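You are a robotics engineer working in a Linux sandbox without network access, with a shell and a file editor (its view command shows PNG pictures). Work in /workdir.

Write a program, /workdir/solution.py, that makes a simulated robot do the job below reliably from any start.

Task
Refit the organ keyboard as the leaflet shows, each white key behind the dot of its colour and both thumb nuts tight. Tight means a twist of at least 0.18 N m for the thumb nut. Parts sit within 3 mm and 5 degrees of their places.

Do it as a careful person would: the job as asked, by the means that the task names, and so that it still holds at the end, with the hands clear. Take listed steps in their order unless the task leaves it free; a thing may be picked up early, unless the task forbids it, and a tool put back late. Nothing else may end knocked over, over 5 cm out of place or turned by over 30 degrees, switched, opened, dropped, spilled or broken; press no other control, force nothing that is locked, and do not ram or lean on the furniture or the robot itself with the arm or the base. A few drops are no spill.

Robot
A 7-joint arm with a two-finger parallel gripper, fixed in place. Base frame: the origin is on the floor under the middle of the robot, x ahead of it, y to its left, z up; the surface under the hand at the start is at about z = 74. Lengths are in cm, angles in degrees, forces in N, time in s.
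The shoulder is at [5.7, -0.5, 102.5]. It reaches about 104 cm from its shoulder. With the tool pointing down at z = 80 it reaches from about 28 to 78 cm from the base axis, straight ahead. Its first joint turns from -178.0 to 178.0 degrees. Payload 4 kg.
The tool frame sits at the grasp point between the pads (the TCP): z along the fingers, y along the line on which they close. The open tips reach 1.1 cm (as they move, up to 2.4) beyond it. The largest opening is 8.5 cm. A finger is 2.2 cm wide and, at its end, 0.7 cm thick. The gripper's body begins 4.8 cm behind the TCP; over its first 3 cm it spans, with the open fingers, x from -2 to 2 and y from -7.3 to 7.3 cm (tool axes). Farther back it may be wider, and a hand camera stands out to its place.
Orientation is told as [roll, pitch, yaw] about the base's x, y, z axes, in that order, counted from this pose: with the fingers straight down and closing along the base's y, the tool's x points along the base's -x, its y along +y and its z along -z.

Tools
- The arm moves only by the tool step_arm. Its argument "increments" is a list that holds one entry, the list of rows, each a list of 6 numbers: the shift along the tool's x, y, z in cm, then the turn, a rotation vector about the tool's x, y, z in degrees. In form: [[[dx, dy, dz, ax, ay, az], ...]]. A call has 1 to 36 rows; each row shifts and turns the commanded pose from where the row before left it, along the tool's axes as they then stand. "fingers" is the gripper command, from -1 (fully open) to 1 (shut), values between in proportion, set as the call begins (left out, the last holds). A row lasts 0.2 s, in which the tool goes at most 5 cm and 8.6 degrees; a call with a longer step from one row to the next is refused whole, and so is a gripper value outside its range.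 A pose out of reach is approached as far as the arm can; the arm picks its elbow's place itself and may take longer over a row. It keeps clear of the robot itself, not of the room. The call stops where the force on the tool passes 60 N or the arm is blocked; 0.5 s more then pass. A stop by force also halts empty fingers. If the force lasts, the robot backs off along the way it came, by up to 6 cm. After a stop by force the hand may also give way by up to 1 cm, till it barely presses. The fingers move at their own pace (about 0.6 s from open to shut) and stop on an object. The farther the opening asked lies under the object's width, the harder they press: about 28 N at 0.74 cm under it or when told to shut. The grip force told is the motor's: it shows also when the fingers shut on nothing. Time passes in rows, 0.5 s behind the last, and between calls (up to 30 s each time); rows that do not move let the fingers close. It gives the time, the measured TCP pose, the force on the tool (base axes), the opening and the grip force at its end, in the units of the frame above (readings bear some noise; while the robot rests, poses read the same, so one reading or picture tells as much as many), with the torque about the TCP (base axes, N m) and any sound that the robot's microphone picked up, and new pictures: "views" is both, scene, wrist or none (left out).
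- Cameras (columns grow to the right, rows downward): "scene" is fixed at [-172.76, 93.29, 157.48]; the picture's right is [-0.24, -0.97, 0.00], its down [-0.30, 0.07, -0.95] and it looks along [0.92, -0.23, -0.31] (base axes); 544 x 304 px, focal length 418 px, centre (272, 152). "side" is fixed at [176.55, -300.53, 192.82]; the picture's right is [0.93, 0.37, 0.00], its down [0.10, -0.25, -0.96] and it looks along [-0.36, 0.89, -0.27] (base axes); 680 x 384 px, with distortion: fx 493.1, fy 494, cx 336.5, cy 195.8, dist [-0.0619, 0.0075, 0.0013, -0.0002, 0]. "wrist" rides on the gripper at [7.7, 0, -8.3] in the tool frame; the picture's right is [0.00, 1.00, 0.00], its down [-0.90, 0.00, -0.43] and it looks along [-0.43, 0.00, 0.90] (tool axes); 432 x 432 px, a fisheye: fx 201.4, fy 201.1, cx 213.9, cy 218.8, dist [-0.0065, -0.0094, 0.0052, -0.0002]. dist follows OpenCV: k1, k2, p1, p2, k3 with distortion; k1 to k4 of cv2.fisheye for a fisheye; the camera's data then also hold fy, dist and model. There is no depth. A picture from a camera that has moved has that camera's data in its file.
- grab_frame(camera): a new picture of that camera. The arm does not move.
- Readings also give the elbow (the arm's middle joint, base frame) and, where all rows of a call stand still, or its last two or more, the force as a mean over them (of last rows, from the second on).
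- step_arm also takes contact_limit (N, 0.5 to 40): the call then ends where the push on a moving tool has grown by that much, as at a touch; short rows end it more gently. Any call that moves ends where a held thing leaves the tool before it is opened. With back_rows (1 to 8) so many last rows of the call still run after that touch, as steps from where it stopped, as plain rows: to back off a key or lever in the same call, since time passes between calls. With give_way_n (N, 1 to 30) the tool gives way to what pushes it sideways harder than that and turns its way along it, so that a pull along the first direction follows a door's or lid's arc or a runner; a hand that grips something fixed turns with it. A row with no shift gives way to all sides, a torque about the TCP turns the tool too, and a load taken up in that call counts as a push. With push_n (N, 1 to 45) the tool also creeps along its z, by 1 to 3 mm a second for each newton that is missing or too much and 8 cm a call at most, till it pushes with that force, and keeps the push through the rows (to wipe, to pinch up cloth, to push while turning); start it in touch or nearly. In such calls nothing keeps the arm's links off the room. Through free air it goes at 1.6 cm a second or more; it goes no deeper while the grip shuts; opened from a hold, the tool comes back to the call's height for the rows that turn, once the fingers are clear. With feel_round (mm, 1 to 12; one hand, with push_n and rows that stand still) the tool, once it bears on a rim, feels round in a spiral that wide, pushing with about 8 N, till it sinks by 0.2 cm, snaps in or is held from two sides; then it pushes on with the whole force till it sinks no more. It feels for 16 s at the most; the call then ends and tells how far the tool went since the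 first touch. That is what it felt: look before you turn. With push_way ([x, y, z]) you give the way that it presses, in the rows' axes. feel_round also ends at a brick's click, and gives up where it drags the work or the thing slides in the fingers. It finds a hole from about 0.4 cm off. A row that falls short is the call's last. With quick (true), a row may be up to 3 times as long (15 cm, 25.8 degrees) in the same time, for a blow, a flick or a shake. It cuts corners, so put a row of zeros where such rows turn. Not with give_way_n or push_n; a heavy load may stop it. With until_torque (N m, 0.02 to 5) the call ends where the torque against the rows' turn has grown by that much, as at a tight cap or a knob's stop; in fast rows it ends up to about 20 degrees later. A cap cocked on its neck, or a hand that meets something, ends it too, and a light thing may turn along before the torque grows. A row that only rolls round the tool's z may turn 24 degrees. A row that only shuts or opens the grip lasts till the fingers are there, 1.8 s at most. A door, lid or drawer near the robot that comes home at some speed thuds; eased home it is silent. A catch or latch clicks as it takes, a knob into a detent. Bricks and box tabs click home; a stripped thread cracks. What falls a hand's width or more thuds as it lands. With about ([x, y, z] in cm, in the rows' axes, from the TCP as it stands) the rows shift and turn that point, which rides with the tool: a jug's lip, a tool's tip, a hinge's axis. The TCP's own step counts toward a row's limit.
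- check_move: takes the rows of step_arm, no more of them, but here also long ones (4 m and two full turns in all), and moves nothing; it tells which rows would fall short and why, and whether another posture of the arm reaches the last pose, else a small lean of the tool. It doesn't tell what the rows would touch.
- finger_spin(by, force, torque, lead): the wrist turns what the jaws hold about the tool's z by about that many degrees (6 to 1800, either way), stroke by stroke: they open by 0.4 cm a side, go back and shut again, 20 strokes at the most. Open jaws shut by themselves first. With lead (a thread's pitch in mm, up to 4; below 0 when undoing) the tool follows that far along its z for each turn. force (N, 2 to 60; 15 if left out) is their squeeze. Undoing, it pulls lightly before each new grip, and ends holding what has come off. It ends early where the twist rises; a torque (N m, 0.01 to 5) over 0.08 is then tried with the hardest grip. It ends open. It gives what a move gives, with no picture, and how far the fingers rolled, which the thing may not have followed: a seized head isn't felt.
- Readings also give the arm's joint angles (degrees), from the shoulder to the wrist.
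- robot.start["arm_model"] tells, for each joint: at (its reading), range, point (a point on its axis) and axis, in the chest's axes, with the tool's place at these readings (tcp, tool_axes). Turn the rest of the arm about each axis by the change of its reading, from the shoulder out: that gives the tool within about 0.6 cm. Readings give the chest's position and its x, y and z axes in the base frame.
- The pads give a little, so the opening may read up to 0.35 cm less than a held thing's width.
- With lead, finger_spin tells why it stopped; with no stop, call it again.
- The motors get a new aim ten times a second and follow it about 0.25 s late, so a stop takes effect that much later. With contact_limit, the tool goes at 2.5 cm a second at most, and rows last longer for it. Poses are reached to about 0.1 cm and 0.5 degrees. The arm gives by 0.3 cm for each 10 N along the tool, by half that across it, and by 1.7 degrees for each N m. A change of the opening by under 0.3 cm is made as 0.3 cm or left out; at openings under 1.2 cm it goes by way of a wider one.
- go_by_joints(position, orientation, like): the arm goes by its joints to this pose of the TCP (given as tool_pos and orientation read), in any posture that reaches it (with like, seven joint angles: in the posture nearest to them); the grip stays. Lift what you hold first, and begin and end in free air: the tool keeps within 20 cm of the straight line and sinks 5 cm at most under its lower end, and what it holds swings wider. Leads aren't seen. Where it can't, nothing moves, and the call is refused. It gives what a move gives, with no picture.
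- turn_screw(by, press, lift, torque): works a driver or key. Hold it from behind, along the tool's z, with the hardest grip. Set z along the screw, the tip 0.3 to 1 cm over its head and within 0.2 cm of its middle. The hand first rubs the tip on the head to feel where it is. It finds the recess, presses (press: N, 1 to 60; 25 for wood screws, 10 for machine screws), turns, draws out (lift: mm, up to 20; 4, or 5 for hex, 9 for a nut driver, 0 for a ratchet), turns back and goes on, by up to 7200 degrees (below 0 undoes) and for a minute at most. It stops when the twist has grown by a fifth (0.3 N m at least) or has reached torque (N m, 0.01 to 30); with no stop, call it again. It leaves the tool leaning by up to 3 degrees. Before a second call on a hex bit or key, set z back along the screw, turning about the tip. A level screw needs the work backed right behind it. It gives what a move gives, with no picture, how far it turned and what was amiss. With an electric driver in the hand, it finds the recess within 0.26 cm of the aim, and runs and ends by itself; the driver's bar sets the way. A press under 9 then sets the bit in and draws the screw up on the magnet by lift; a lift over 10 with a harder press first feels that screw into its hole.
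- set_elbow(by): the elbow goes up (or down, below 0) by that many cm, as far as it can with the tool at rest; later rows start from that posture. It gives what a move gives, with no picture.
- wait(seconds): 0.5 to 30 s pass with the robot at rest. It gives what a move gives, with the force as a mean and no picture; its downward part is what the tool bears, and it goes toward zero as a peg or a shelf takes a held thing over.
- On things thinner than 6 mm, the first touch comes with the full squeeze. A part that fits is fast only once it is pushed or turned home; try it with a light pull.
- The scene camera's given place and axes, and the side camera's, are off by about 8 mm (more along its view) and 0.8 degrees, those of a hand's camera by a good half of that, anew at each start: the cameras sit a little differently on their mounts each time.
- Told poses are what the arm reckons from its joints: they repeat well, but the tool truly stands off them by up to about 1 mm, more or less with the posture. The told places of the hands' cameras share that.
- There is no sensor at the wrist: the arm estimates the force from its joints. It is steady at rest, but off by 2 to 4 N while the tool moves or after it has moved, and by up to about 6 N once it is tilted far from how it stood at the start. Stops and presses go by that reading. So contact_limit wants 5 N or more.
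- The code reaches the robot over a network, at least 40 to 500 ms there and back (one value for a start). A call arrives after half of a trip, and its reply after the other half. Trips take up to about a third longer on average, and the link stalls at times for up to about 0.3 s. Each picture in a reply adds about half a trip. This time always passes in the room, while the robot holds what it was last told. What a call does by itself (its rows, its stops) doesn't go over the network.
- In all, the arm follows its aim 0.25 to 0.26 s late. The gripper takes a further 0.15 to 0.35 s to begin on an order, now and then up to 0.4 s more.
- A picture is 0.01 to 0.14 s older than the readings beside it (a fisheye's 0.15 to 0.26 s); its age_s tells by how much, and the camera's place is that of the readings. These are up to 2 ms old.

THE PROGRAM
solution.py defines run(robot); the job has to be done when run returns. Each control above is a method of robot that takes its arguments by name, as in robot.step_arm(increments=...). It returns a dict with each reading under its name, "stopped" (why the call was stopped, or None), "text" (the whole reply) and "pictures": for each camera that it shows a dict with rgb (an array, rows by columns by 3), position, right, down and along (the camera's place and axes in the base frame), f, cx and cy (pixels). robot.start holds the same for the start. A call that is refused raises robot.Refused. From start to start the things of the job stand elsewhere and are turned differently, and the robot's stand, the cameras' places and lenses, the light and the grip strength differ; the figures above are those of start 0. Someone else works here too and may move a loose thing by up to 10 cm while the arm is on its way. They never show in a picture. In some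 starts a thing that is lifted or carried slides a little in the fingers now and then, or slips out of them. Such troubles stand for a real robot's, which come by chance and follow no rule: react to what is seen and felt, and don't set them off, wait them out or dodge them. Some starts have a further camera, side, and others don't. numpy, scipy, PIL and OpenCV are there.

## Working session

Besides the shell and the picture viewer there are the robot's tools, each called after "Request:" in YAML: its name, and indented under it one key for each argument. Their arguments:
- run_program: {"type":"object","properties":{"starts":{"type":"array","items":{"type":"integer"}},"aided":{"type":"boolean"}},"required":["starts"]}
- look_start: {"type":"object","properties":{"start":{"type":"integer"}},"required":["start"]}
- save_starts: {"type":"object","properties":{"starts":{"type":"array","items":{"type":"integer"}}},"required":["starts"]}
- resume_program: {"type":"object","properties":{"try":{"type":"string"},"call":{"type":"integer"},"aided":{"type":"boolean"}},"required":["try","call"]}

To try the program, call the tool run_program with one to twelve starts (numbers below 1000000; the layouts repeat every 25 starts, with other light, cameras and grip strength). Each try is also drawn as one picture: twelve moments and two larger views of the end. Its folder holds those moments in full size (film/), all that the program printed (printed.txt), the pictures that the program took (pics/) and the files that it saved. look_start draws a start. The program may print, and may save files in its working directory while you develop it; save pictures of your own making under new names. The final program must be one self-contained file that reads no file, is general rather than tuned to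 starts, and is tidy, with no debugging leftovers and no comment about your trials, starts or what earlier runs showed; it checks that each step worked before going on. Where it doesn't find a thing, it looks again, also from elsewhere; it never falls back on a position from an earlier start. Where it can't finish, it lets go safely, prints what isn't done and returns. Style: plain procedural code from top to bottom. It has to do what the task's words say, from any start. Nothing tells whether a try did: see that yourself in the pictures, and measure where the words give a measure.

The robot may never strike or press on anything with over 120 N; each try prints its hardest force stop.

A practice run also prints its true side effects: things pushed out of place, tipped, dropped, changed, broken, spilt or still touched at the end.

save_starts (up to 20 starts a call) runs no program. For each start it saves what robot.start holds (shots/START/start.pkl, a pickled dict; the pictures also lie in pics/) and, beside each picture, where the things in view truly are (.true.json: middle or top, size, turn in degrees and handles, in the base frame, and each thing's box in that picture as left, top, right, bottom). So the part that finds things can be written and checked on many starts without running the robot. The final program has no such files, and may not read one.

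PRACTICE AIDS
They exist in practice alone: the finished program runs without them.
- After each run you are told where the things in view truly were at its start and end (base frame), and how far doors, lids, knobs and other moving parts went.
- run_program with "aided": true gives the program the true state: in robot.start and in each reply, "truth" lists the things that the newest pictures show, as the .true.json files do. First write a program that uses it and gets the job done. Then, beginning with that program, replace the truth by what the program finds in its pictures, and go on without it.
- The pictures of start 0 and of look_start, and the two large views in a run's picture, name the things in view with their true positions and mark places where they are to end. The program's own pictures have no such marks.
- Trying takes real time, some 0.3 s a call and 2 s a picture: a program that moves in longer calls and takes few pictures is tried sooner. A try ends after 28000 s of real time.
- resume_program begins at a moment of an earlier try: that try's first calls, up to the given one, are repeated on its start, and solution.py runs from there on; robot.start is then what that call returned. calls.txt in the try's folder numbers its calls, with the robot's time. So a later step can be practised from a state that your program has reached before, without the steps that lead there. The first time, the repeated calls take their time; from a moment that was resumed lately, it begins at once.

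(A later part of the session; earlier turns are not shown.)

View /tmp/a.png

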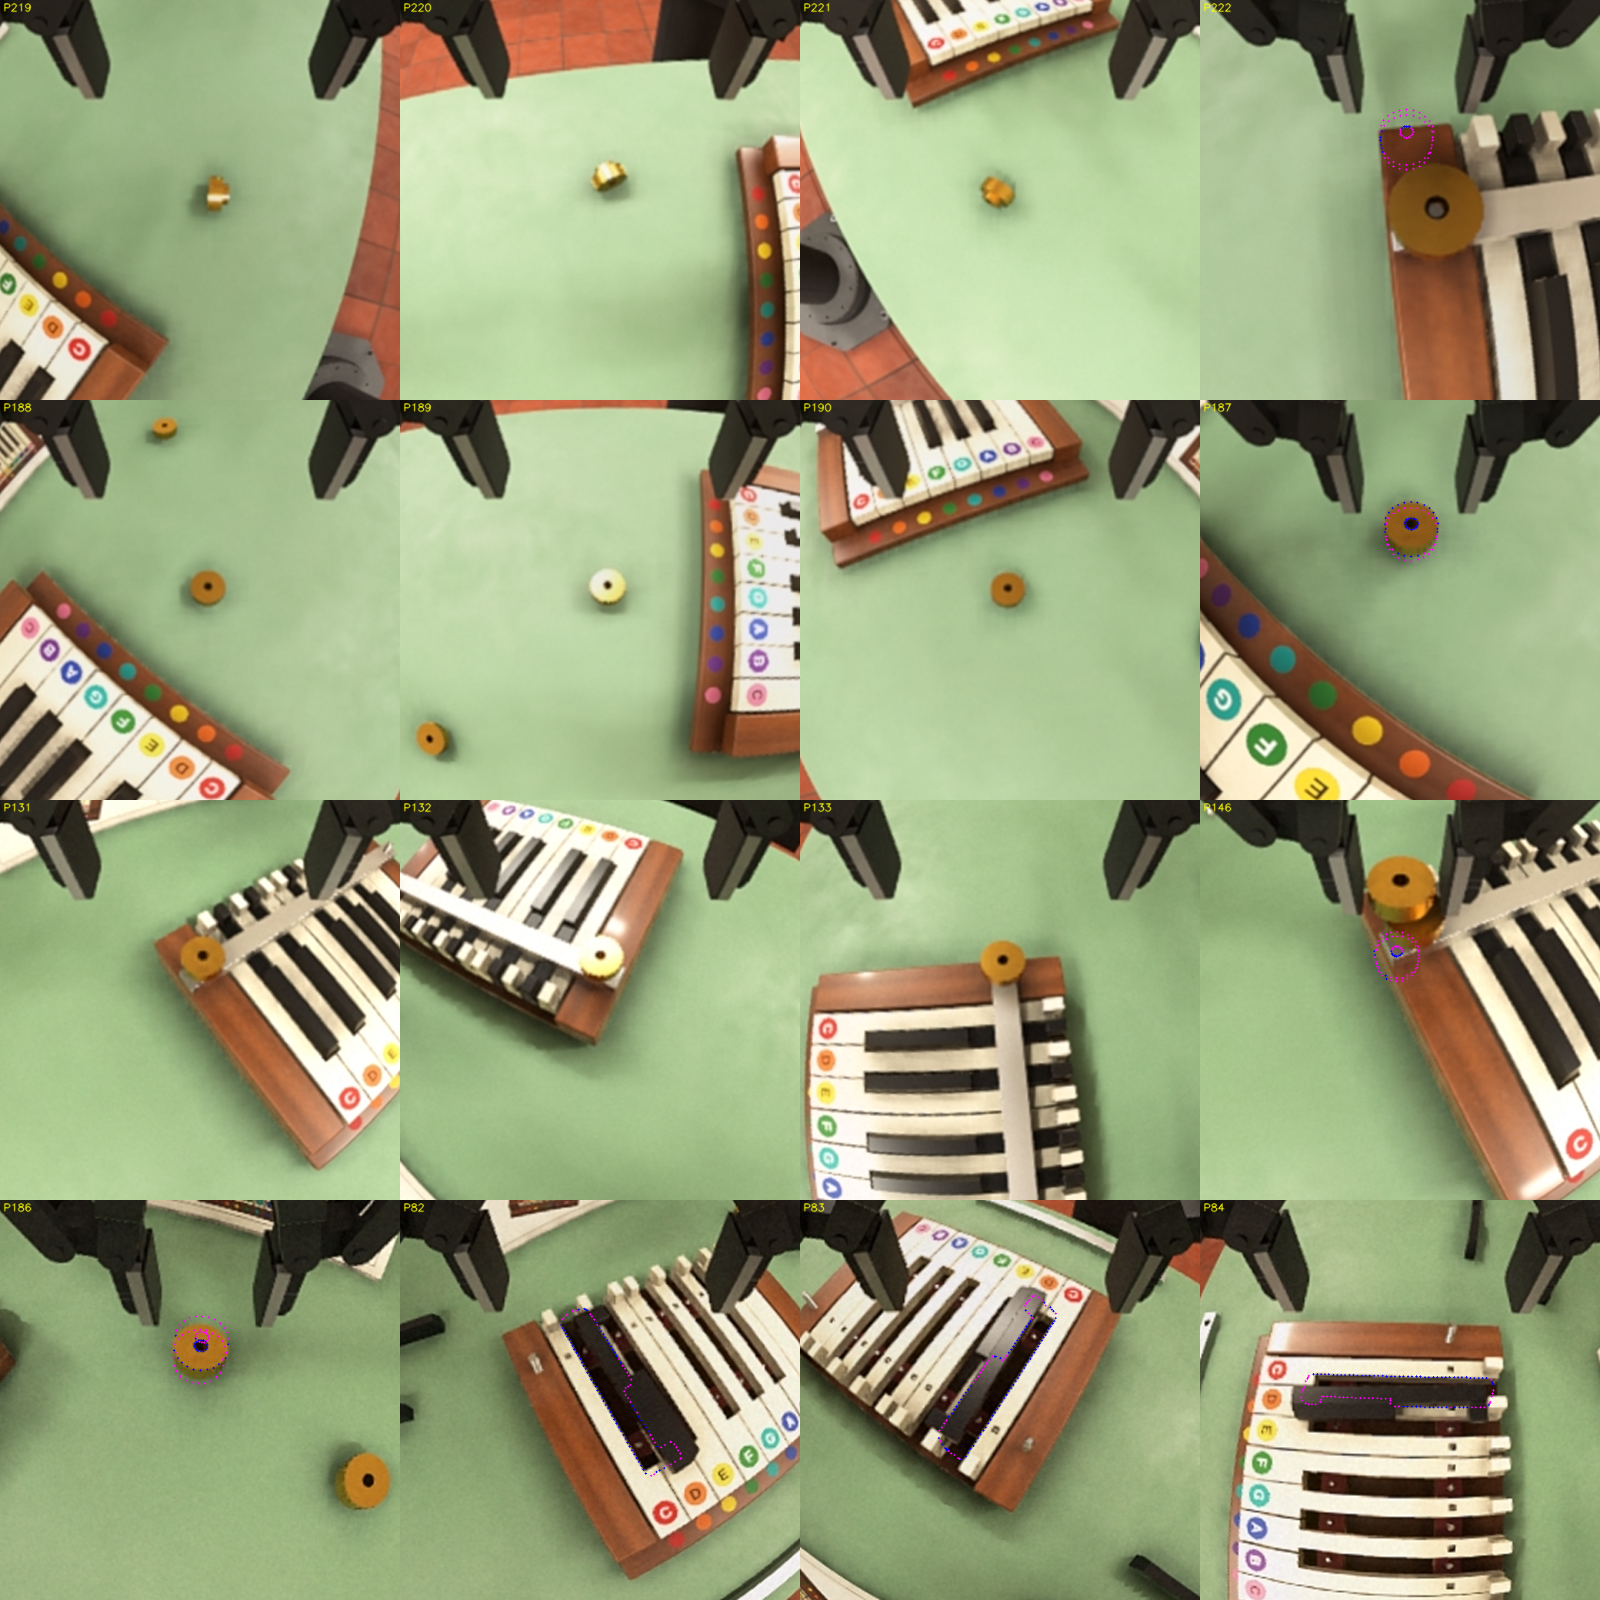

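```bash
cd /workdir && wc -l src/*.py && ls dev
```

```text
  285 src/a_shapes.py
  130 src/b_vision.py
  174 src/c_detect.py
  169 src/d_motion.py
  160 src/e_survey.py
  109 src/f_stray.py
  272 src/g_handle.py
  149 src/h_fit.py
   49 src/i_run.py
 1497 total
ba.py
ba2.py
bedfit.py
build.sh
cal1.py
cal2.py
cal3.py
ed.py
ev.sh
geo.py
hook.py
hy.py
inj.py
keyview.py
keyview2.py
lg.py
maps.py
mont.py
names.py
ov.py
t1.py
t2.py
t3.py
t4.py
t5.py
t6.py
t7.py
t8.py
t9.py
x1.py
x10.py
x11.py
x12.py
x13.py
x2.py
x3.py
x4.py
x5.py
x6.py
x7.py
x8.py
x9.py
xbase.py
```

```bash
cd /workdir && cat src/a_shapes.py src/b_vision.py
```

```text
"""Refit the organ keyboard: white keys from left to right, black keys, rail, thumb nuts.

Every pose is found by fitting a part's drawn edges to the hand camera's picture.
Lengths are in cm. Poses are 4 x 4 matrices. A part's own frame lies in the middle
of its underside, with y along it (towards a key's tail) and z up.
"""
import cv2
import numpy as np
from scipy import fft
from scipy.optimize import least_squares
from scipy.spatial.transform import Rotation

# ---------------------------------------------------------------- dimensions

TABLE_Z = 74.0                           # nominal; measured again by touch
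TIP = 2.4                                # fingertips beyond the TCP, jaws nearly shut
ARM_AXIS = np.array([6.0, 0.0])          # the first joint's axis
TOOL_DOWN = np.diag([-1.0, 1.0, -1.0, 1.0])

PITCH = 2.35                             # from one white key to the next
SLOTS = ([-9.4 + 1.41 * (i + 0.5) for i in range(5)]
         + [-2.35 + 9.4 / 7 * (i + 0.5) for i in range(7)] + [3.5 * PITCH])   # x of the rear pins
WHITE_SLOTS = [0, 2, 4, 5, 7, 9, 11, 12]
BLACK_SLOTS = [1, 3, 6, 8, 10]
SHANKS = [1.31] * 3 + [1.243] * 4 + [2.25]
COLOURS = ["red", "orange", "yellow", "green", "teal", "blue", "purple", "pink"]
DOT_RGB = np.array([[235, 45, 40], [255, 135, 45], [255, 230, 60], [75, 150, 60],
                    [65, 190, 170], [70, 85, 180], [150, 80, 160], [255, 155, 175]], float)
PIN_Y = 6.12                             # the row of rear pins and studs
STUD_X = 11.15
DOT_Y, DOT_Z = -9.3, 1.49
BASE_Z, FELT_Z, CHEEK_Z = 1.45, 2.44, 3.74
KEY_HEIGHT, RAIL_HEIGHT, NUT_HEIGHT = 1.2, 1.0, 1.5
WHITE_HOLE_Y, BLACK_HOLE_Y = 5.35, 3.0

# ---------------------------------------------------------------- poses


def frame(x=0.0, y=0.0, z=0.0, yaw=0.0):
    pose = np.eye(4)
    pose[:3, :3] = Rotation.from_euler("z", yaw, degrees=True).as_matrix()
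    pose[:3, 3] = x, y, z
    return pose


def twist(six):
    """The pose made of a shift (cm) and a rotation vector (degrees)."""
    pose = np.eye(4)
    pose[:3, :3] = Rotation.from_rotvec(np.asarray(six[3:6], float), degrees=True).as_matrix()
    pose[:3, 3] = six[:3]
    return pose


def untwist(pose):
    return np.r_[pose[:3, 3], Rotation.from_matrix(pose[:3, :3]).as_rotvec(degrees=True)]


def inverse(pose):
    back = np.eye(4)
    back[:3, :3] = pose[:3, :3].T
    back[:3, 3] = -pose[:3, :3].T @ pose[:3, 3]
    return back


def apply(pose, points):
    return np.asarray(points, float) @ pose[:3, :3].T + pose[:3, 3]


def unit(v):
    return v / (np.linalg.norm(v, axis=-1, keepdims=True) + 1e-12)


def wrap(angle):
    return (angle + 180.0) % 360.0 - 180.0


def yaw_of(pose):
    return np.degrees(np.arctan2(-pose[0, 1], pose[1, 1]))


def tilt_of(pose):
    return np.degrees(np.arccos(np.clip(pose[2, 2], -1, 1)))


def raised(pose, dz):
    return frame(z=dz) @ pose


# ---------------------------------------------------------------- shapes
# A shape is a list of convex solids, which hide what lies behind them, and a
# table of edge points: place, direction, outward normal, the normals of the two
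# faces that meet there, the colour step from outside to inside, a weight, and
# whether the edge shows only against the background.

LIGHTER, DARKER, ANY_STEP = (1, 1, 1), (-1, -1, -1), (0, 0, 0)
TO_FELT, TO_WOOD, TO_METAL, TO_BRASS = (1, -1.8, 0), (1, -0.8, 0), (0.5, 0, 1), (1, -0.5, -0.3)
WOOD_RGB = np.array([150, 85, 50])


def rectangle(x0, x1, y0, y1, z):
    return np.array([[x0, y0, z], [x1, y0, z], [x1, y1, z], [x0, y1, z]], float)


def circle(x, y, z, radius, n=16):
    angle = (np.arange(n) + 0.5) * 2 * np.pi / n
    return np.stack([x + radius * np.cos(angle), y + radius * np.sin(angle), np.full(n, z)], 1)


def solid(bottom, top):
    """A convex solid between two counter-clockwise polygons; its planes are sides, bottom, top."""
    normals = unit(np.cross(np.roll(bottom, -1, 0) - bottom, top - bottom))
    normals = np.vstack([normals, [0, 0, -1], [0, 0, 1]])
    offsets = (normals * np.vstack([bottom, bottom[0], top[0]])).sum(1)
    return {"bottom": bottom, "top": top, "normals": normals, "offsets": offsets}


def box(x0, x1, y0, y1, z0, z1):
    x0, x1 = sorted((x0, x1))
    y0, y1 = sorted((y0, y1))
    return solid(rectangle(x0, x1, y0, y1, z0), rectangle(x0, x1, y0, y1, z1))


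def edge(a, b, outward, face_a, face_b, step, weight, gap=0.45, skyline=False):
    length = np.linalg.norm(b - a)
    inset = min(0.15, length / 3)
    n = max(1, int(length / gap))
    along = inset + (np.arange(n) + 0.5) / n * (length - 2 * inset)
    rest = np.r_[unit(b - a), outward, face_a, face_b, step, weight, skyline]
    return np.hstack([a + along[:, None] * unit(b - a), np.tile(rest, (n, 1))])


def marks(polygon, step, weight=1.0, sides=None, gap=0.45):
    """The rim of a level patch, which shows whenever the patch is seen from above."""
    rows = []
    for i in range(len(polygon)) if sides is None else sides:
        a, b = polygon[i], polygon[(i + 1) % len(polygon)]
        rows.append(edge(a, b, unit(np.cross(b - a, [0, 0, 1])), [0, 0, 1], [0, 0, 0], step, weight, gap))
    return np.vstack(rows)


def disc(x, y, z, radius, step, weight=1.0, n=16):
    return marks(circle(x, y, z, radius / np.cos(np.pi / n), n), step, weight, gap=9)


def outline(solids, step, weight=1.0, skyline=True, gap=0.45):
    """The edges of solids, which show where they bound them in the picture."""
    rows = []
    for s in solids:
        n, faces = len(s["top"]), s["normals"]
        for i in range(n):
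            j = (i + 1) % n
            for a, b, other in ((s["bottom"][i], s["bottom"][j], faces[n]), (s["top"][i], s["top"][j], faces[n + 1]),
                                (s["bottom"][j], s["top"][j], faces[j])):
                rows.append(edge(a, b, unit(faces[i] + other), faces[i], other, step, weight, gap, skyline))
    return np.vstack(rows)


def shape(solids, *edges):
    return {"solids": solids, "edges": np.vstack(edges) if edges else np.zeros((0, 20))}


def shank_x(i):
    """How far white key i's shank lies to the right of its head."""
    return SLOTS[WHITE_SLOTS[i]] - (i - 3.5) * PITCH


def white_shape(i):
    x, head = shank_x(i), PITCH / 2 - 0.05
    left, right = x - SHANKS[i] / 2, x + SHANKS[i] / 2
    corners = [(-head, -8.95), (head, -8.95), (head, -4.45), (right, -4.45), (right, 8.95),
               (left, 8.95), (left, -4.45), (-head, -4.45)]
    top = np.array([[cx, cy, KEY_HEIGHT] for cx, cy in corners])
    sides = [k for k in range(8) if np.linalg.norm(top[k] - top[(k + 1) % 8]) > 0.25]
    solids = [box(-head, head, -8.95, -4.45, 0, KEY_HEIGHT), box(left, right, -4.45, 8.95, 0, KEY_HEIGHT),
              box(x - 0.4, x + 0.4, 7.65, 8.95, KEY_HEIGHT, 2.5)]
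    hole = rectangle(x - 0.23, x + 0.23, WHITE_HOLE_Y - 0.23, WHITE_HOLE_Y + 0.23, KEY_HEIGHT)
    return shape(solids, marks(top, LIGHTER, sides=sides), marks(solids[2]["top"], LIGHTER, gap=0.3),
                 marks(hole, DARKER, 1.5, gap=0.2), disc(0, -7.54, KEY_HEIGHT + 0.03, 0.79, DOT_RGB[i] - 255, 1.3, 24))


def black_shapes():
    """A black key, and the same with only the edges of its tail, which alone stand out in its dark slot."""
    solids = [box(-0.55, 0.55, -6.55, 6.6, 0, KEY_HEIGHT),
              solid(rectangle(-0.55, 0.55, -6.55, 0.55, KEY_HEIGHT), rectangle(-0.47, 0.47, -6.1, 0.55, 2.15)),
              box(-0.38, 0.38, 5.37, 6.6, KEY_HEIGHT, 2.39)]
    hole = rectangle(-0.23, 0.23, BLACK_HOLE_Y - 0.22, BLACK_HOLE_Y + 0.21, KEY_HEIGHT)
    knob_face = [edge(*solids[2][rim][:2], [0, -1, 0], [0, -1, 0], [0, 0, 0], step, 1.0, 0.07)
                 for rim, step in (("bottom", DARKER), ("top", LIGHTER))]
    ends = outline(solids, DARKER, gap=0.07)
    close = np.vstack([marks(hole, DARKER, sides=(0, 2), gap=0.07), *knob_face, outline(solids[2:], DARKER, gap=0.2),
                       ends[abs(ends[:, 3]) > 0.9]])
    whole, tail = np.vstack([close, outline(solids[:2], DARKER, gap=0.3)]), close[close[:, 1] > 2]
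    return [shape(solids, edges[(edges[:, 14] > -0.9) | (edges[:, 2] < 1)]) for edges in (whole, tail)]


def rail_shape():
    bar = box(-0.8, 0.8, -12.4, 12.4, 0, RAIL_HEIGHT)
    holes = [disc(0, y, RAIL_HEIGHT, 0.355, DARKER, 1.5, 12) for y in (-STUD_X, STUD_X)]
    return shape([bar], marks(bar["top"], ANY_STEP), *holes)


def nut_shape(upright):
    head_z, collar_z = (0.5, 0.0) if upright else (0.0, 1.0)
    head = solid(circle(0, 0, head_z, 1.3, 24), circle(0, 0, head_z + 1, 1.3, 24))
    collar = solid(circle(0, 0, collar_z, 0.65), circle(0, 0, collar_z + 0.5, 0.65))
    return shape([head, collar], outline([head], TO_BRASS, gap=9), disc(0, 0, NUT_HEIGHT, 0.315, DARKER, 1.5))


def corners_of(form):
    return np.vstack([s[rim] for s in form["solids"] for rim in ("bottom", "top")])


def placed(form, pose):
    """A shape moved to a pose."""
    edges = form["edges"].copy()
    edges[:, :3] = apply(pose, edges[:, :3])
    edges[:, 3:15] = (edges[:, 3:15].reshape(-1, 3) @ pose[:3, :3].T).reshape(-1, 12)
    solids = [{"bottom": apply(pose, s["bottom"]), "top": apply(pose, s["top"]), "normals": s["normals"] @ pose[:3, :3].T,
               "offsets": s["offsets"] + s["normals"] @ pose[:3, :3].T @ pose[:3, 3]} for s in form["solids"]]
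    return shape(solids, edges)


def spots(form):
    """The edges of a shape's dots and holes."""
    return form["edges"][form["edges"][:, 18] > 1]


def rolled(form, angle, step):
    """A shape as it lies when rolled over about its length, known by its outline and whatever marks show."""
    pose = twist([0, 0, 0, 0, angle, 0])
    corners = apply(pose, corners_of(form))
    pose[:3, 3] = -(corners[:, 0].min() + corners[:, 0].max()) / 2, 0, -corners[:, 2].min()
    return placed(shape(form["solids"], outline(form["solids"], step, gap=0.3), spots(form)), pose)


def bed_shape():
    base = box(-12.56, 12.56, -10.37, 10.27, 0, 1.37)
    cheeks = [box(s * 9.65, s * 12.56, -8.16, 10.27, 1.37, 3.67) for s in (-1, 1)]
    felts = [box(-9.65, 9.65, y - 0.9, y + 0.9, 2.3, FELT_Z) for y in (-5.98, -1.78, PIN_Y)]
    studs = [solid(circle(s * STUD_X, PIN_Y, 3.67, 0.27), circle(s * STUD_X, PIN_Y, 5.85, 0.27)) for s in (-1, 1)]
    dots = [disc((i - 3.5) * PITCH, DOT_Y, DOT_Z, 0.6, DOT_RGB[i] - WOOD_RGB, 1.5) for i in range(8)]
    along_felts = outline(felts, TO_FELT, 0.6, False, 0.6)
    return shape([base] + cheeks + felts + studs, outline([base] + cheeks, TO_WOOD, 0.7),
                 along_felts[abs(along_felts[:, 3]) > 0.9], outline(studs, TO_METAL, 0.5, False), *dots)


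def tip_at(opening):
    """How far the fingertips reach beyond the TCP; they draw back as the jaws open."""
    return TIP - 1.25 * (max(opening, 0) / 8.5) ** 2.8


def hand_shape(opening):
    """What the gripper hides, in the tool frame, with a margin."""
    tip = tip_at(opening) + 0.25
    solids = [box(-1.2, 1.2, -7.5, 7.5, -12, -5.0)]
    for s in (-1, 1):
        solids.append(box(-1.3, 1.3, s * (opening / 2 - 0.12), s * (opening / 2 + 1.6), tip - 5, tip))
        solids.append(box(-2.0, 2.0, s * (opening / 3 + 0.2), s * (opening / 2 + 4.2), -7, tip - 3.8))
    return shape(solids)


def kind(label):
    """The name of a part from its label, which also tells how it lies."""
    return label.split()[0]


WHITES = [white_shape(i) for i in range(8)]
BLACK, BLACK_TAIL = black_shapes()
RAIL, NUT, BED = rail_shape(), nut_shape(True), bed_shape()
PINS = shape([box(x - 0.25, x + 0.25, y - 0.25, y + 0.25, FELT_Z, top) for x, y, top in
              [(x, PIN_Y, 3.45) for x in SLOTS] + [(SLOTS[slot], -1.8, 3.0) for slot in BLACK_SLOTS]
              + [((i - 3.5) * PITCH, -6.0, 3.0) for i in range(8)]])

ROLLS = {"facing left": -90, "facing right": 90, "overturned": 180}
FORMS = dict(zip(COLOURS, WHITES), black=BLACK, rail=RAIL, nut=NUT, bed=BED)
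FORMS.update({f"{name} {way}": rolled(FORMS[name], angle, DARKER if name == "black" else LIGHTER)
              for name in COLOURS + ["black"] for way, angle in ROLLS.items()})
FORMS.update({"rail facing left": rolled(RAIL, -90, ANY_STEP), "nut facing left": rolled(NUT, -90, TO_BRASS),
              "nut overturned": nut_shape(False)})
HALF_SIZES = {label: abs(corners_of(form)[:, :2]).max(0) for label, form in FORMS.items()}

WHITE_SEATS = [frame((i - 3.5) * PITCH, PIN_Y - WHITE_HOLE_Y, FELT_Z) for i in range(8)]
BLACK_SEATS = [frame(SLOTS[slot], PIN_Y - BLACK_HOLE_Y, FELT_Z) for slot in BLACK_SLOTS]
RAIL_SEAT = frame(0, PIN_Y, CHEEK_Z, 90)
NUT_SEATS = [frame(side * STUD_X, PIN_Y, CHEEK_Z + RAIL_HEIGHT) for side in (-1, 1)]
# ---------------------------------------------------------------- the hand camera
# A view holds a picture, the camera's pose and what the gripper hides in it.

MOUNT = twist([7.705, 0, -8.288, 0, -25.58, 0]) @ frame(yaw=90)     # the camera's told place on the tool


def make_view(picture, opening, correction):
    told = np.eye(4)
    axes = np.array([picture["right"], picture["down"], picture["along"]], float).T
    told[:3, :3] = Rotation.from_matrix(axes).as_matrix()
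    told[:3, 3] = picture["position"]
    return {"rgb": picture["rgb"].astype(np.float32), "told": told, "camera": told @ correction,
            "tool": told @ inverse(MOUNT), "hand": hand_shape(opening), "dist": np.array(picture["dist"], float),
            "focal": np.array([picture["f"], picture["fy"]]), "centre": np.array([picture["cx"], picture["cy"]])}


def lens(view, points):
    """Pixels of points given in the camera's frame."""
    radius = np.hypot(points[..., 0], points[..., 1]) + 1e-12
    angle = np.arctan2(radius, points[..., 2])
    bent = angle * np.polyval(np.r_[view["dist"][::-1], 1.0], angle ** 2)
    return points[..., :2] * (bent / radius)[..., None] * view["focal"] + view["centre"]


def project(view, points):
    return lens(view, apply(inverse(view["camera"]), points))


def in_picture(view, pixels, margin=6):
    height, width = view["rgb"].shape[:2]
    return ((np.linalg.norm(pixels - view["centre"], axis=-1) < 0.51 * width - margin)
            & (pixels.min(-1) > margin) & (pixels[..., 0] < width - margin) & (pixels[..., 1] < height - margin))


def colours_at(view, pixels):
    pixels = np.asarray(pixels, np.float32)
    flat = pixels.reshape(-1, pixels.shape[-2], 2)
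    found = cv2.remap(view["rgb"], flat, None, cv2.INTER_LINEAR, borderMode=cv2.BORDER_REPLICATE)
    return found.reshape(pixels.shape[:-1] + (3,))


def blocked(form, pose, eye, points, reach=1.0):
    """Which sight lines from the eye pass through a shape, up to `reach` times the way to the points."""
    back = inverse(pose)
    eye = apply(back, eye)
    rays = apply(back, points) - eye
    hit = np.zeros(rays.shape[:-1], bool)
    for s in form["solids"]:
        rate = rays @ s["normals"].T
        with np.errstate(divide="ignore", invalid="ignore"):
            crossing = (s["offsets"] - s["normals"] @ eye) / rate
        enter = np.where(rate < 0, crossing, 0).max(-1)
        leave = np.where(rate >= 0, crossing, reach).min(-1)
        hit |= enter < np.minimum(leave, reach)
    return hit


def visible_edges(view, form, pose, others=()):
    """The shape's edge points that the view can show, and their outward directions across the sight line."""
    edges, eye = form["edges"], view["camera"][:3, 3]
    sight = apply(inverse(pose), eye) - edges[:, :3]
    facing_a, facing_b = (sight * edges[:, 9:12]).sum(1) > 0, (sight * edges[:, 12:15]).sum(1) > 0
    edges, sight = edges[facing_a != facing_b], sight[facing_a != facing_b]
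    across = unit(np.cross(edges[:, 3:6], sight))
    across *= np.sign((across * edges[:, 6:9]).sum(1))[:, None]
    pixel = np.linalg.norm(sight, axis=1, keepdims=True) / view["focal"][0]
    points, outside = apply(pose, edges[:, :3]), apply(pose, edges[:, :3] + 2 * pixel * across)
    inside = apply(pose, edges[:, :3] - 2 * pixel * across)
    shown = in_picture(view, project(view, points)) & ~blocked(form, pose, eye, points, 0.993)
    shown &= ~((edges[:, 19] > 0) & blocked(form, pose, eye, outside, 9.0))
    shown &= ~blocked(view["hand"], view["tool"], eye, points, 0.99)
    for other, place in others:
        shown &= ~blocked(other, place, eye, outside, 0.99) & ~blocked(other, place, eye, inside, 0.99)
    return edges[shown], across[shown]


def find_edges(view, pose, edges, across, radius):
    """Search the picture across each edge point, within `radius` pixels, for a colour step of the right sign."""
    pixels = project(view, apply(pose, edges[:, :3]))
    along = unit(project(view, apply(pose, edges[:, :3] + 0.01 * edges[:, 3:6])) - pixels)
    normal = along[:, ::-1] * [-1, 1]
    normal *= np.sign((normal * (project(view, apply(pose, edges[:, :3] + 0.01 * across)) - pixels)).sum(1))[:, None]
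    offsets = np.arange(-round(3 * radius) - 8, round(3 * radius) + 9) / 3.0
    line = pixels[:, None] + offsets[None, :, None] * normal[:, None]
    profile = sum(colours_at(view, line + shift * along[:, None]) for shift in (-0.7, 0, 0.7)) / 3
    steps, offsets = profile[:, :-4] - profile[:, 4:], offsets[2:-2]
    size = np.clip((steps * unit(edges[:, None, 15:18])).sum(2), 0, None)
    size = np.where(edges[:, 15:18].any(1)[:, None], size, np.linalg.norm(steps, axis=2))
    peak = (size >= np.roll(size, 1, 1)) & (size >= np.roll(size, -1, 1)) & (abs(offsets) <= radius)
    rank = peak * np.sqrt(size) * np.exp(-0.5 * (offsets / radius) ** 2)
    best = rank.argmax(1)
    strength = size[np.arange(len(best)), best] * rank.any(1)
    mass = np.clip(size - 0.55 * strength[:, None], 0, None) * (abs(offsets - offsets[best][:, None]) < 1.8)
    found = (mass * offsets).sum(1) / (mass.sum(1) + 1e-9)
    weight = edges[:, 18] * np.clip((strength - 6) / 10, 0, 1)
    return pixels + found[:, None] * normal, normal, weight


def fit(views, form, start, spread, others=(), radii=(4, 3, 2, 1.5, 1.5)):
    """The pose near `start` at which the shape's edges lie on those in the pictures.

    `spread` tells how far it may differ from `start`: three shifts and three turns in the
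    shape's own axes. Returns the pose and the share of its visible edges that were found.
    """
    spread, change, share = np.asarray(spread, float), np.zeros(6), 0.0
    for radius in radii:
        pose, sights, weight = start @ twist(change), [], np.zeros(0)
        for view in views:
            edges, across = visible_edges(view, form, pose, others)
            if len(edges):
                target, normal, strength = find_edges(view, pose, edges, across, radius)
                sights.append((view, inverse(view["camera"]) @ start, edges[:, :3], target, normal))
                weight = np.r_[weight, strength]
        if len(weight) < 12:
            return start, 0.0

        def misses(six):
            moved = twist(six)
            return np.concatenate([((lens(view, apply(to_camera @ moved, points)) - target) * normal).sum(1)
                                   for view, to_camera, points, target, normal in sights])

        miss = misses(change)
        slopes = np.stack([(misses(change + 1e-3 * e) - miss) / 1e-3 for e in np.eye(6)], 1)
        for scale in (0.6 * radius, 0.4 * radius, 0.3 * radius, 0.3 * radius):
            trust = (weight / 0.5) ** 2 / (1 + (miss / scale) ** 2)
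            change -= np.linalg.solve(slopes.T @ (trust[:, None] * slopes) + np.diag(spread ** -2),
                                      slopes.T @ (trust * miss) + change / spread ** 2)
            miss = misses(change)
        share = float(np.mean((weight > 0.2) / (1 + (miss / 0.8) ** 4)))
    return start @ twist(change), share
```

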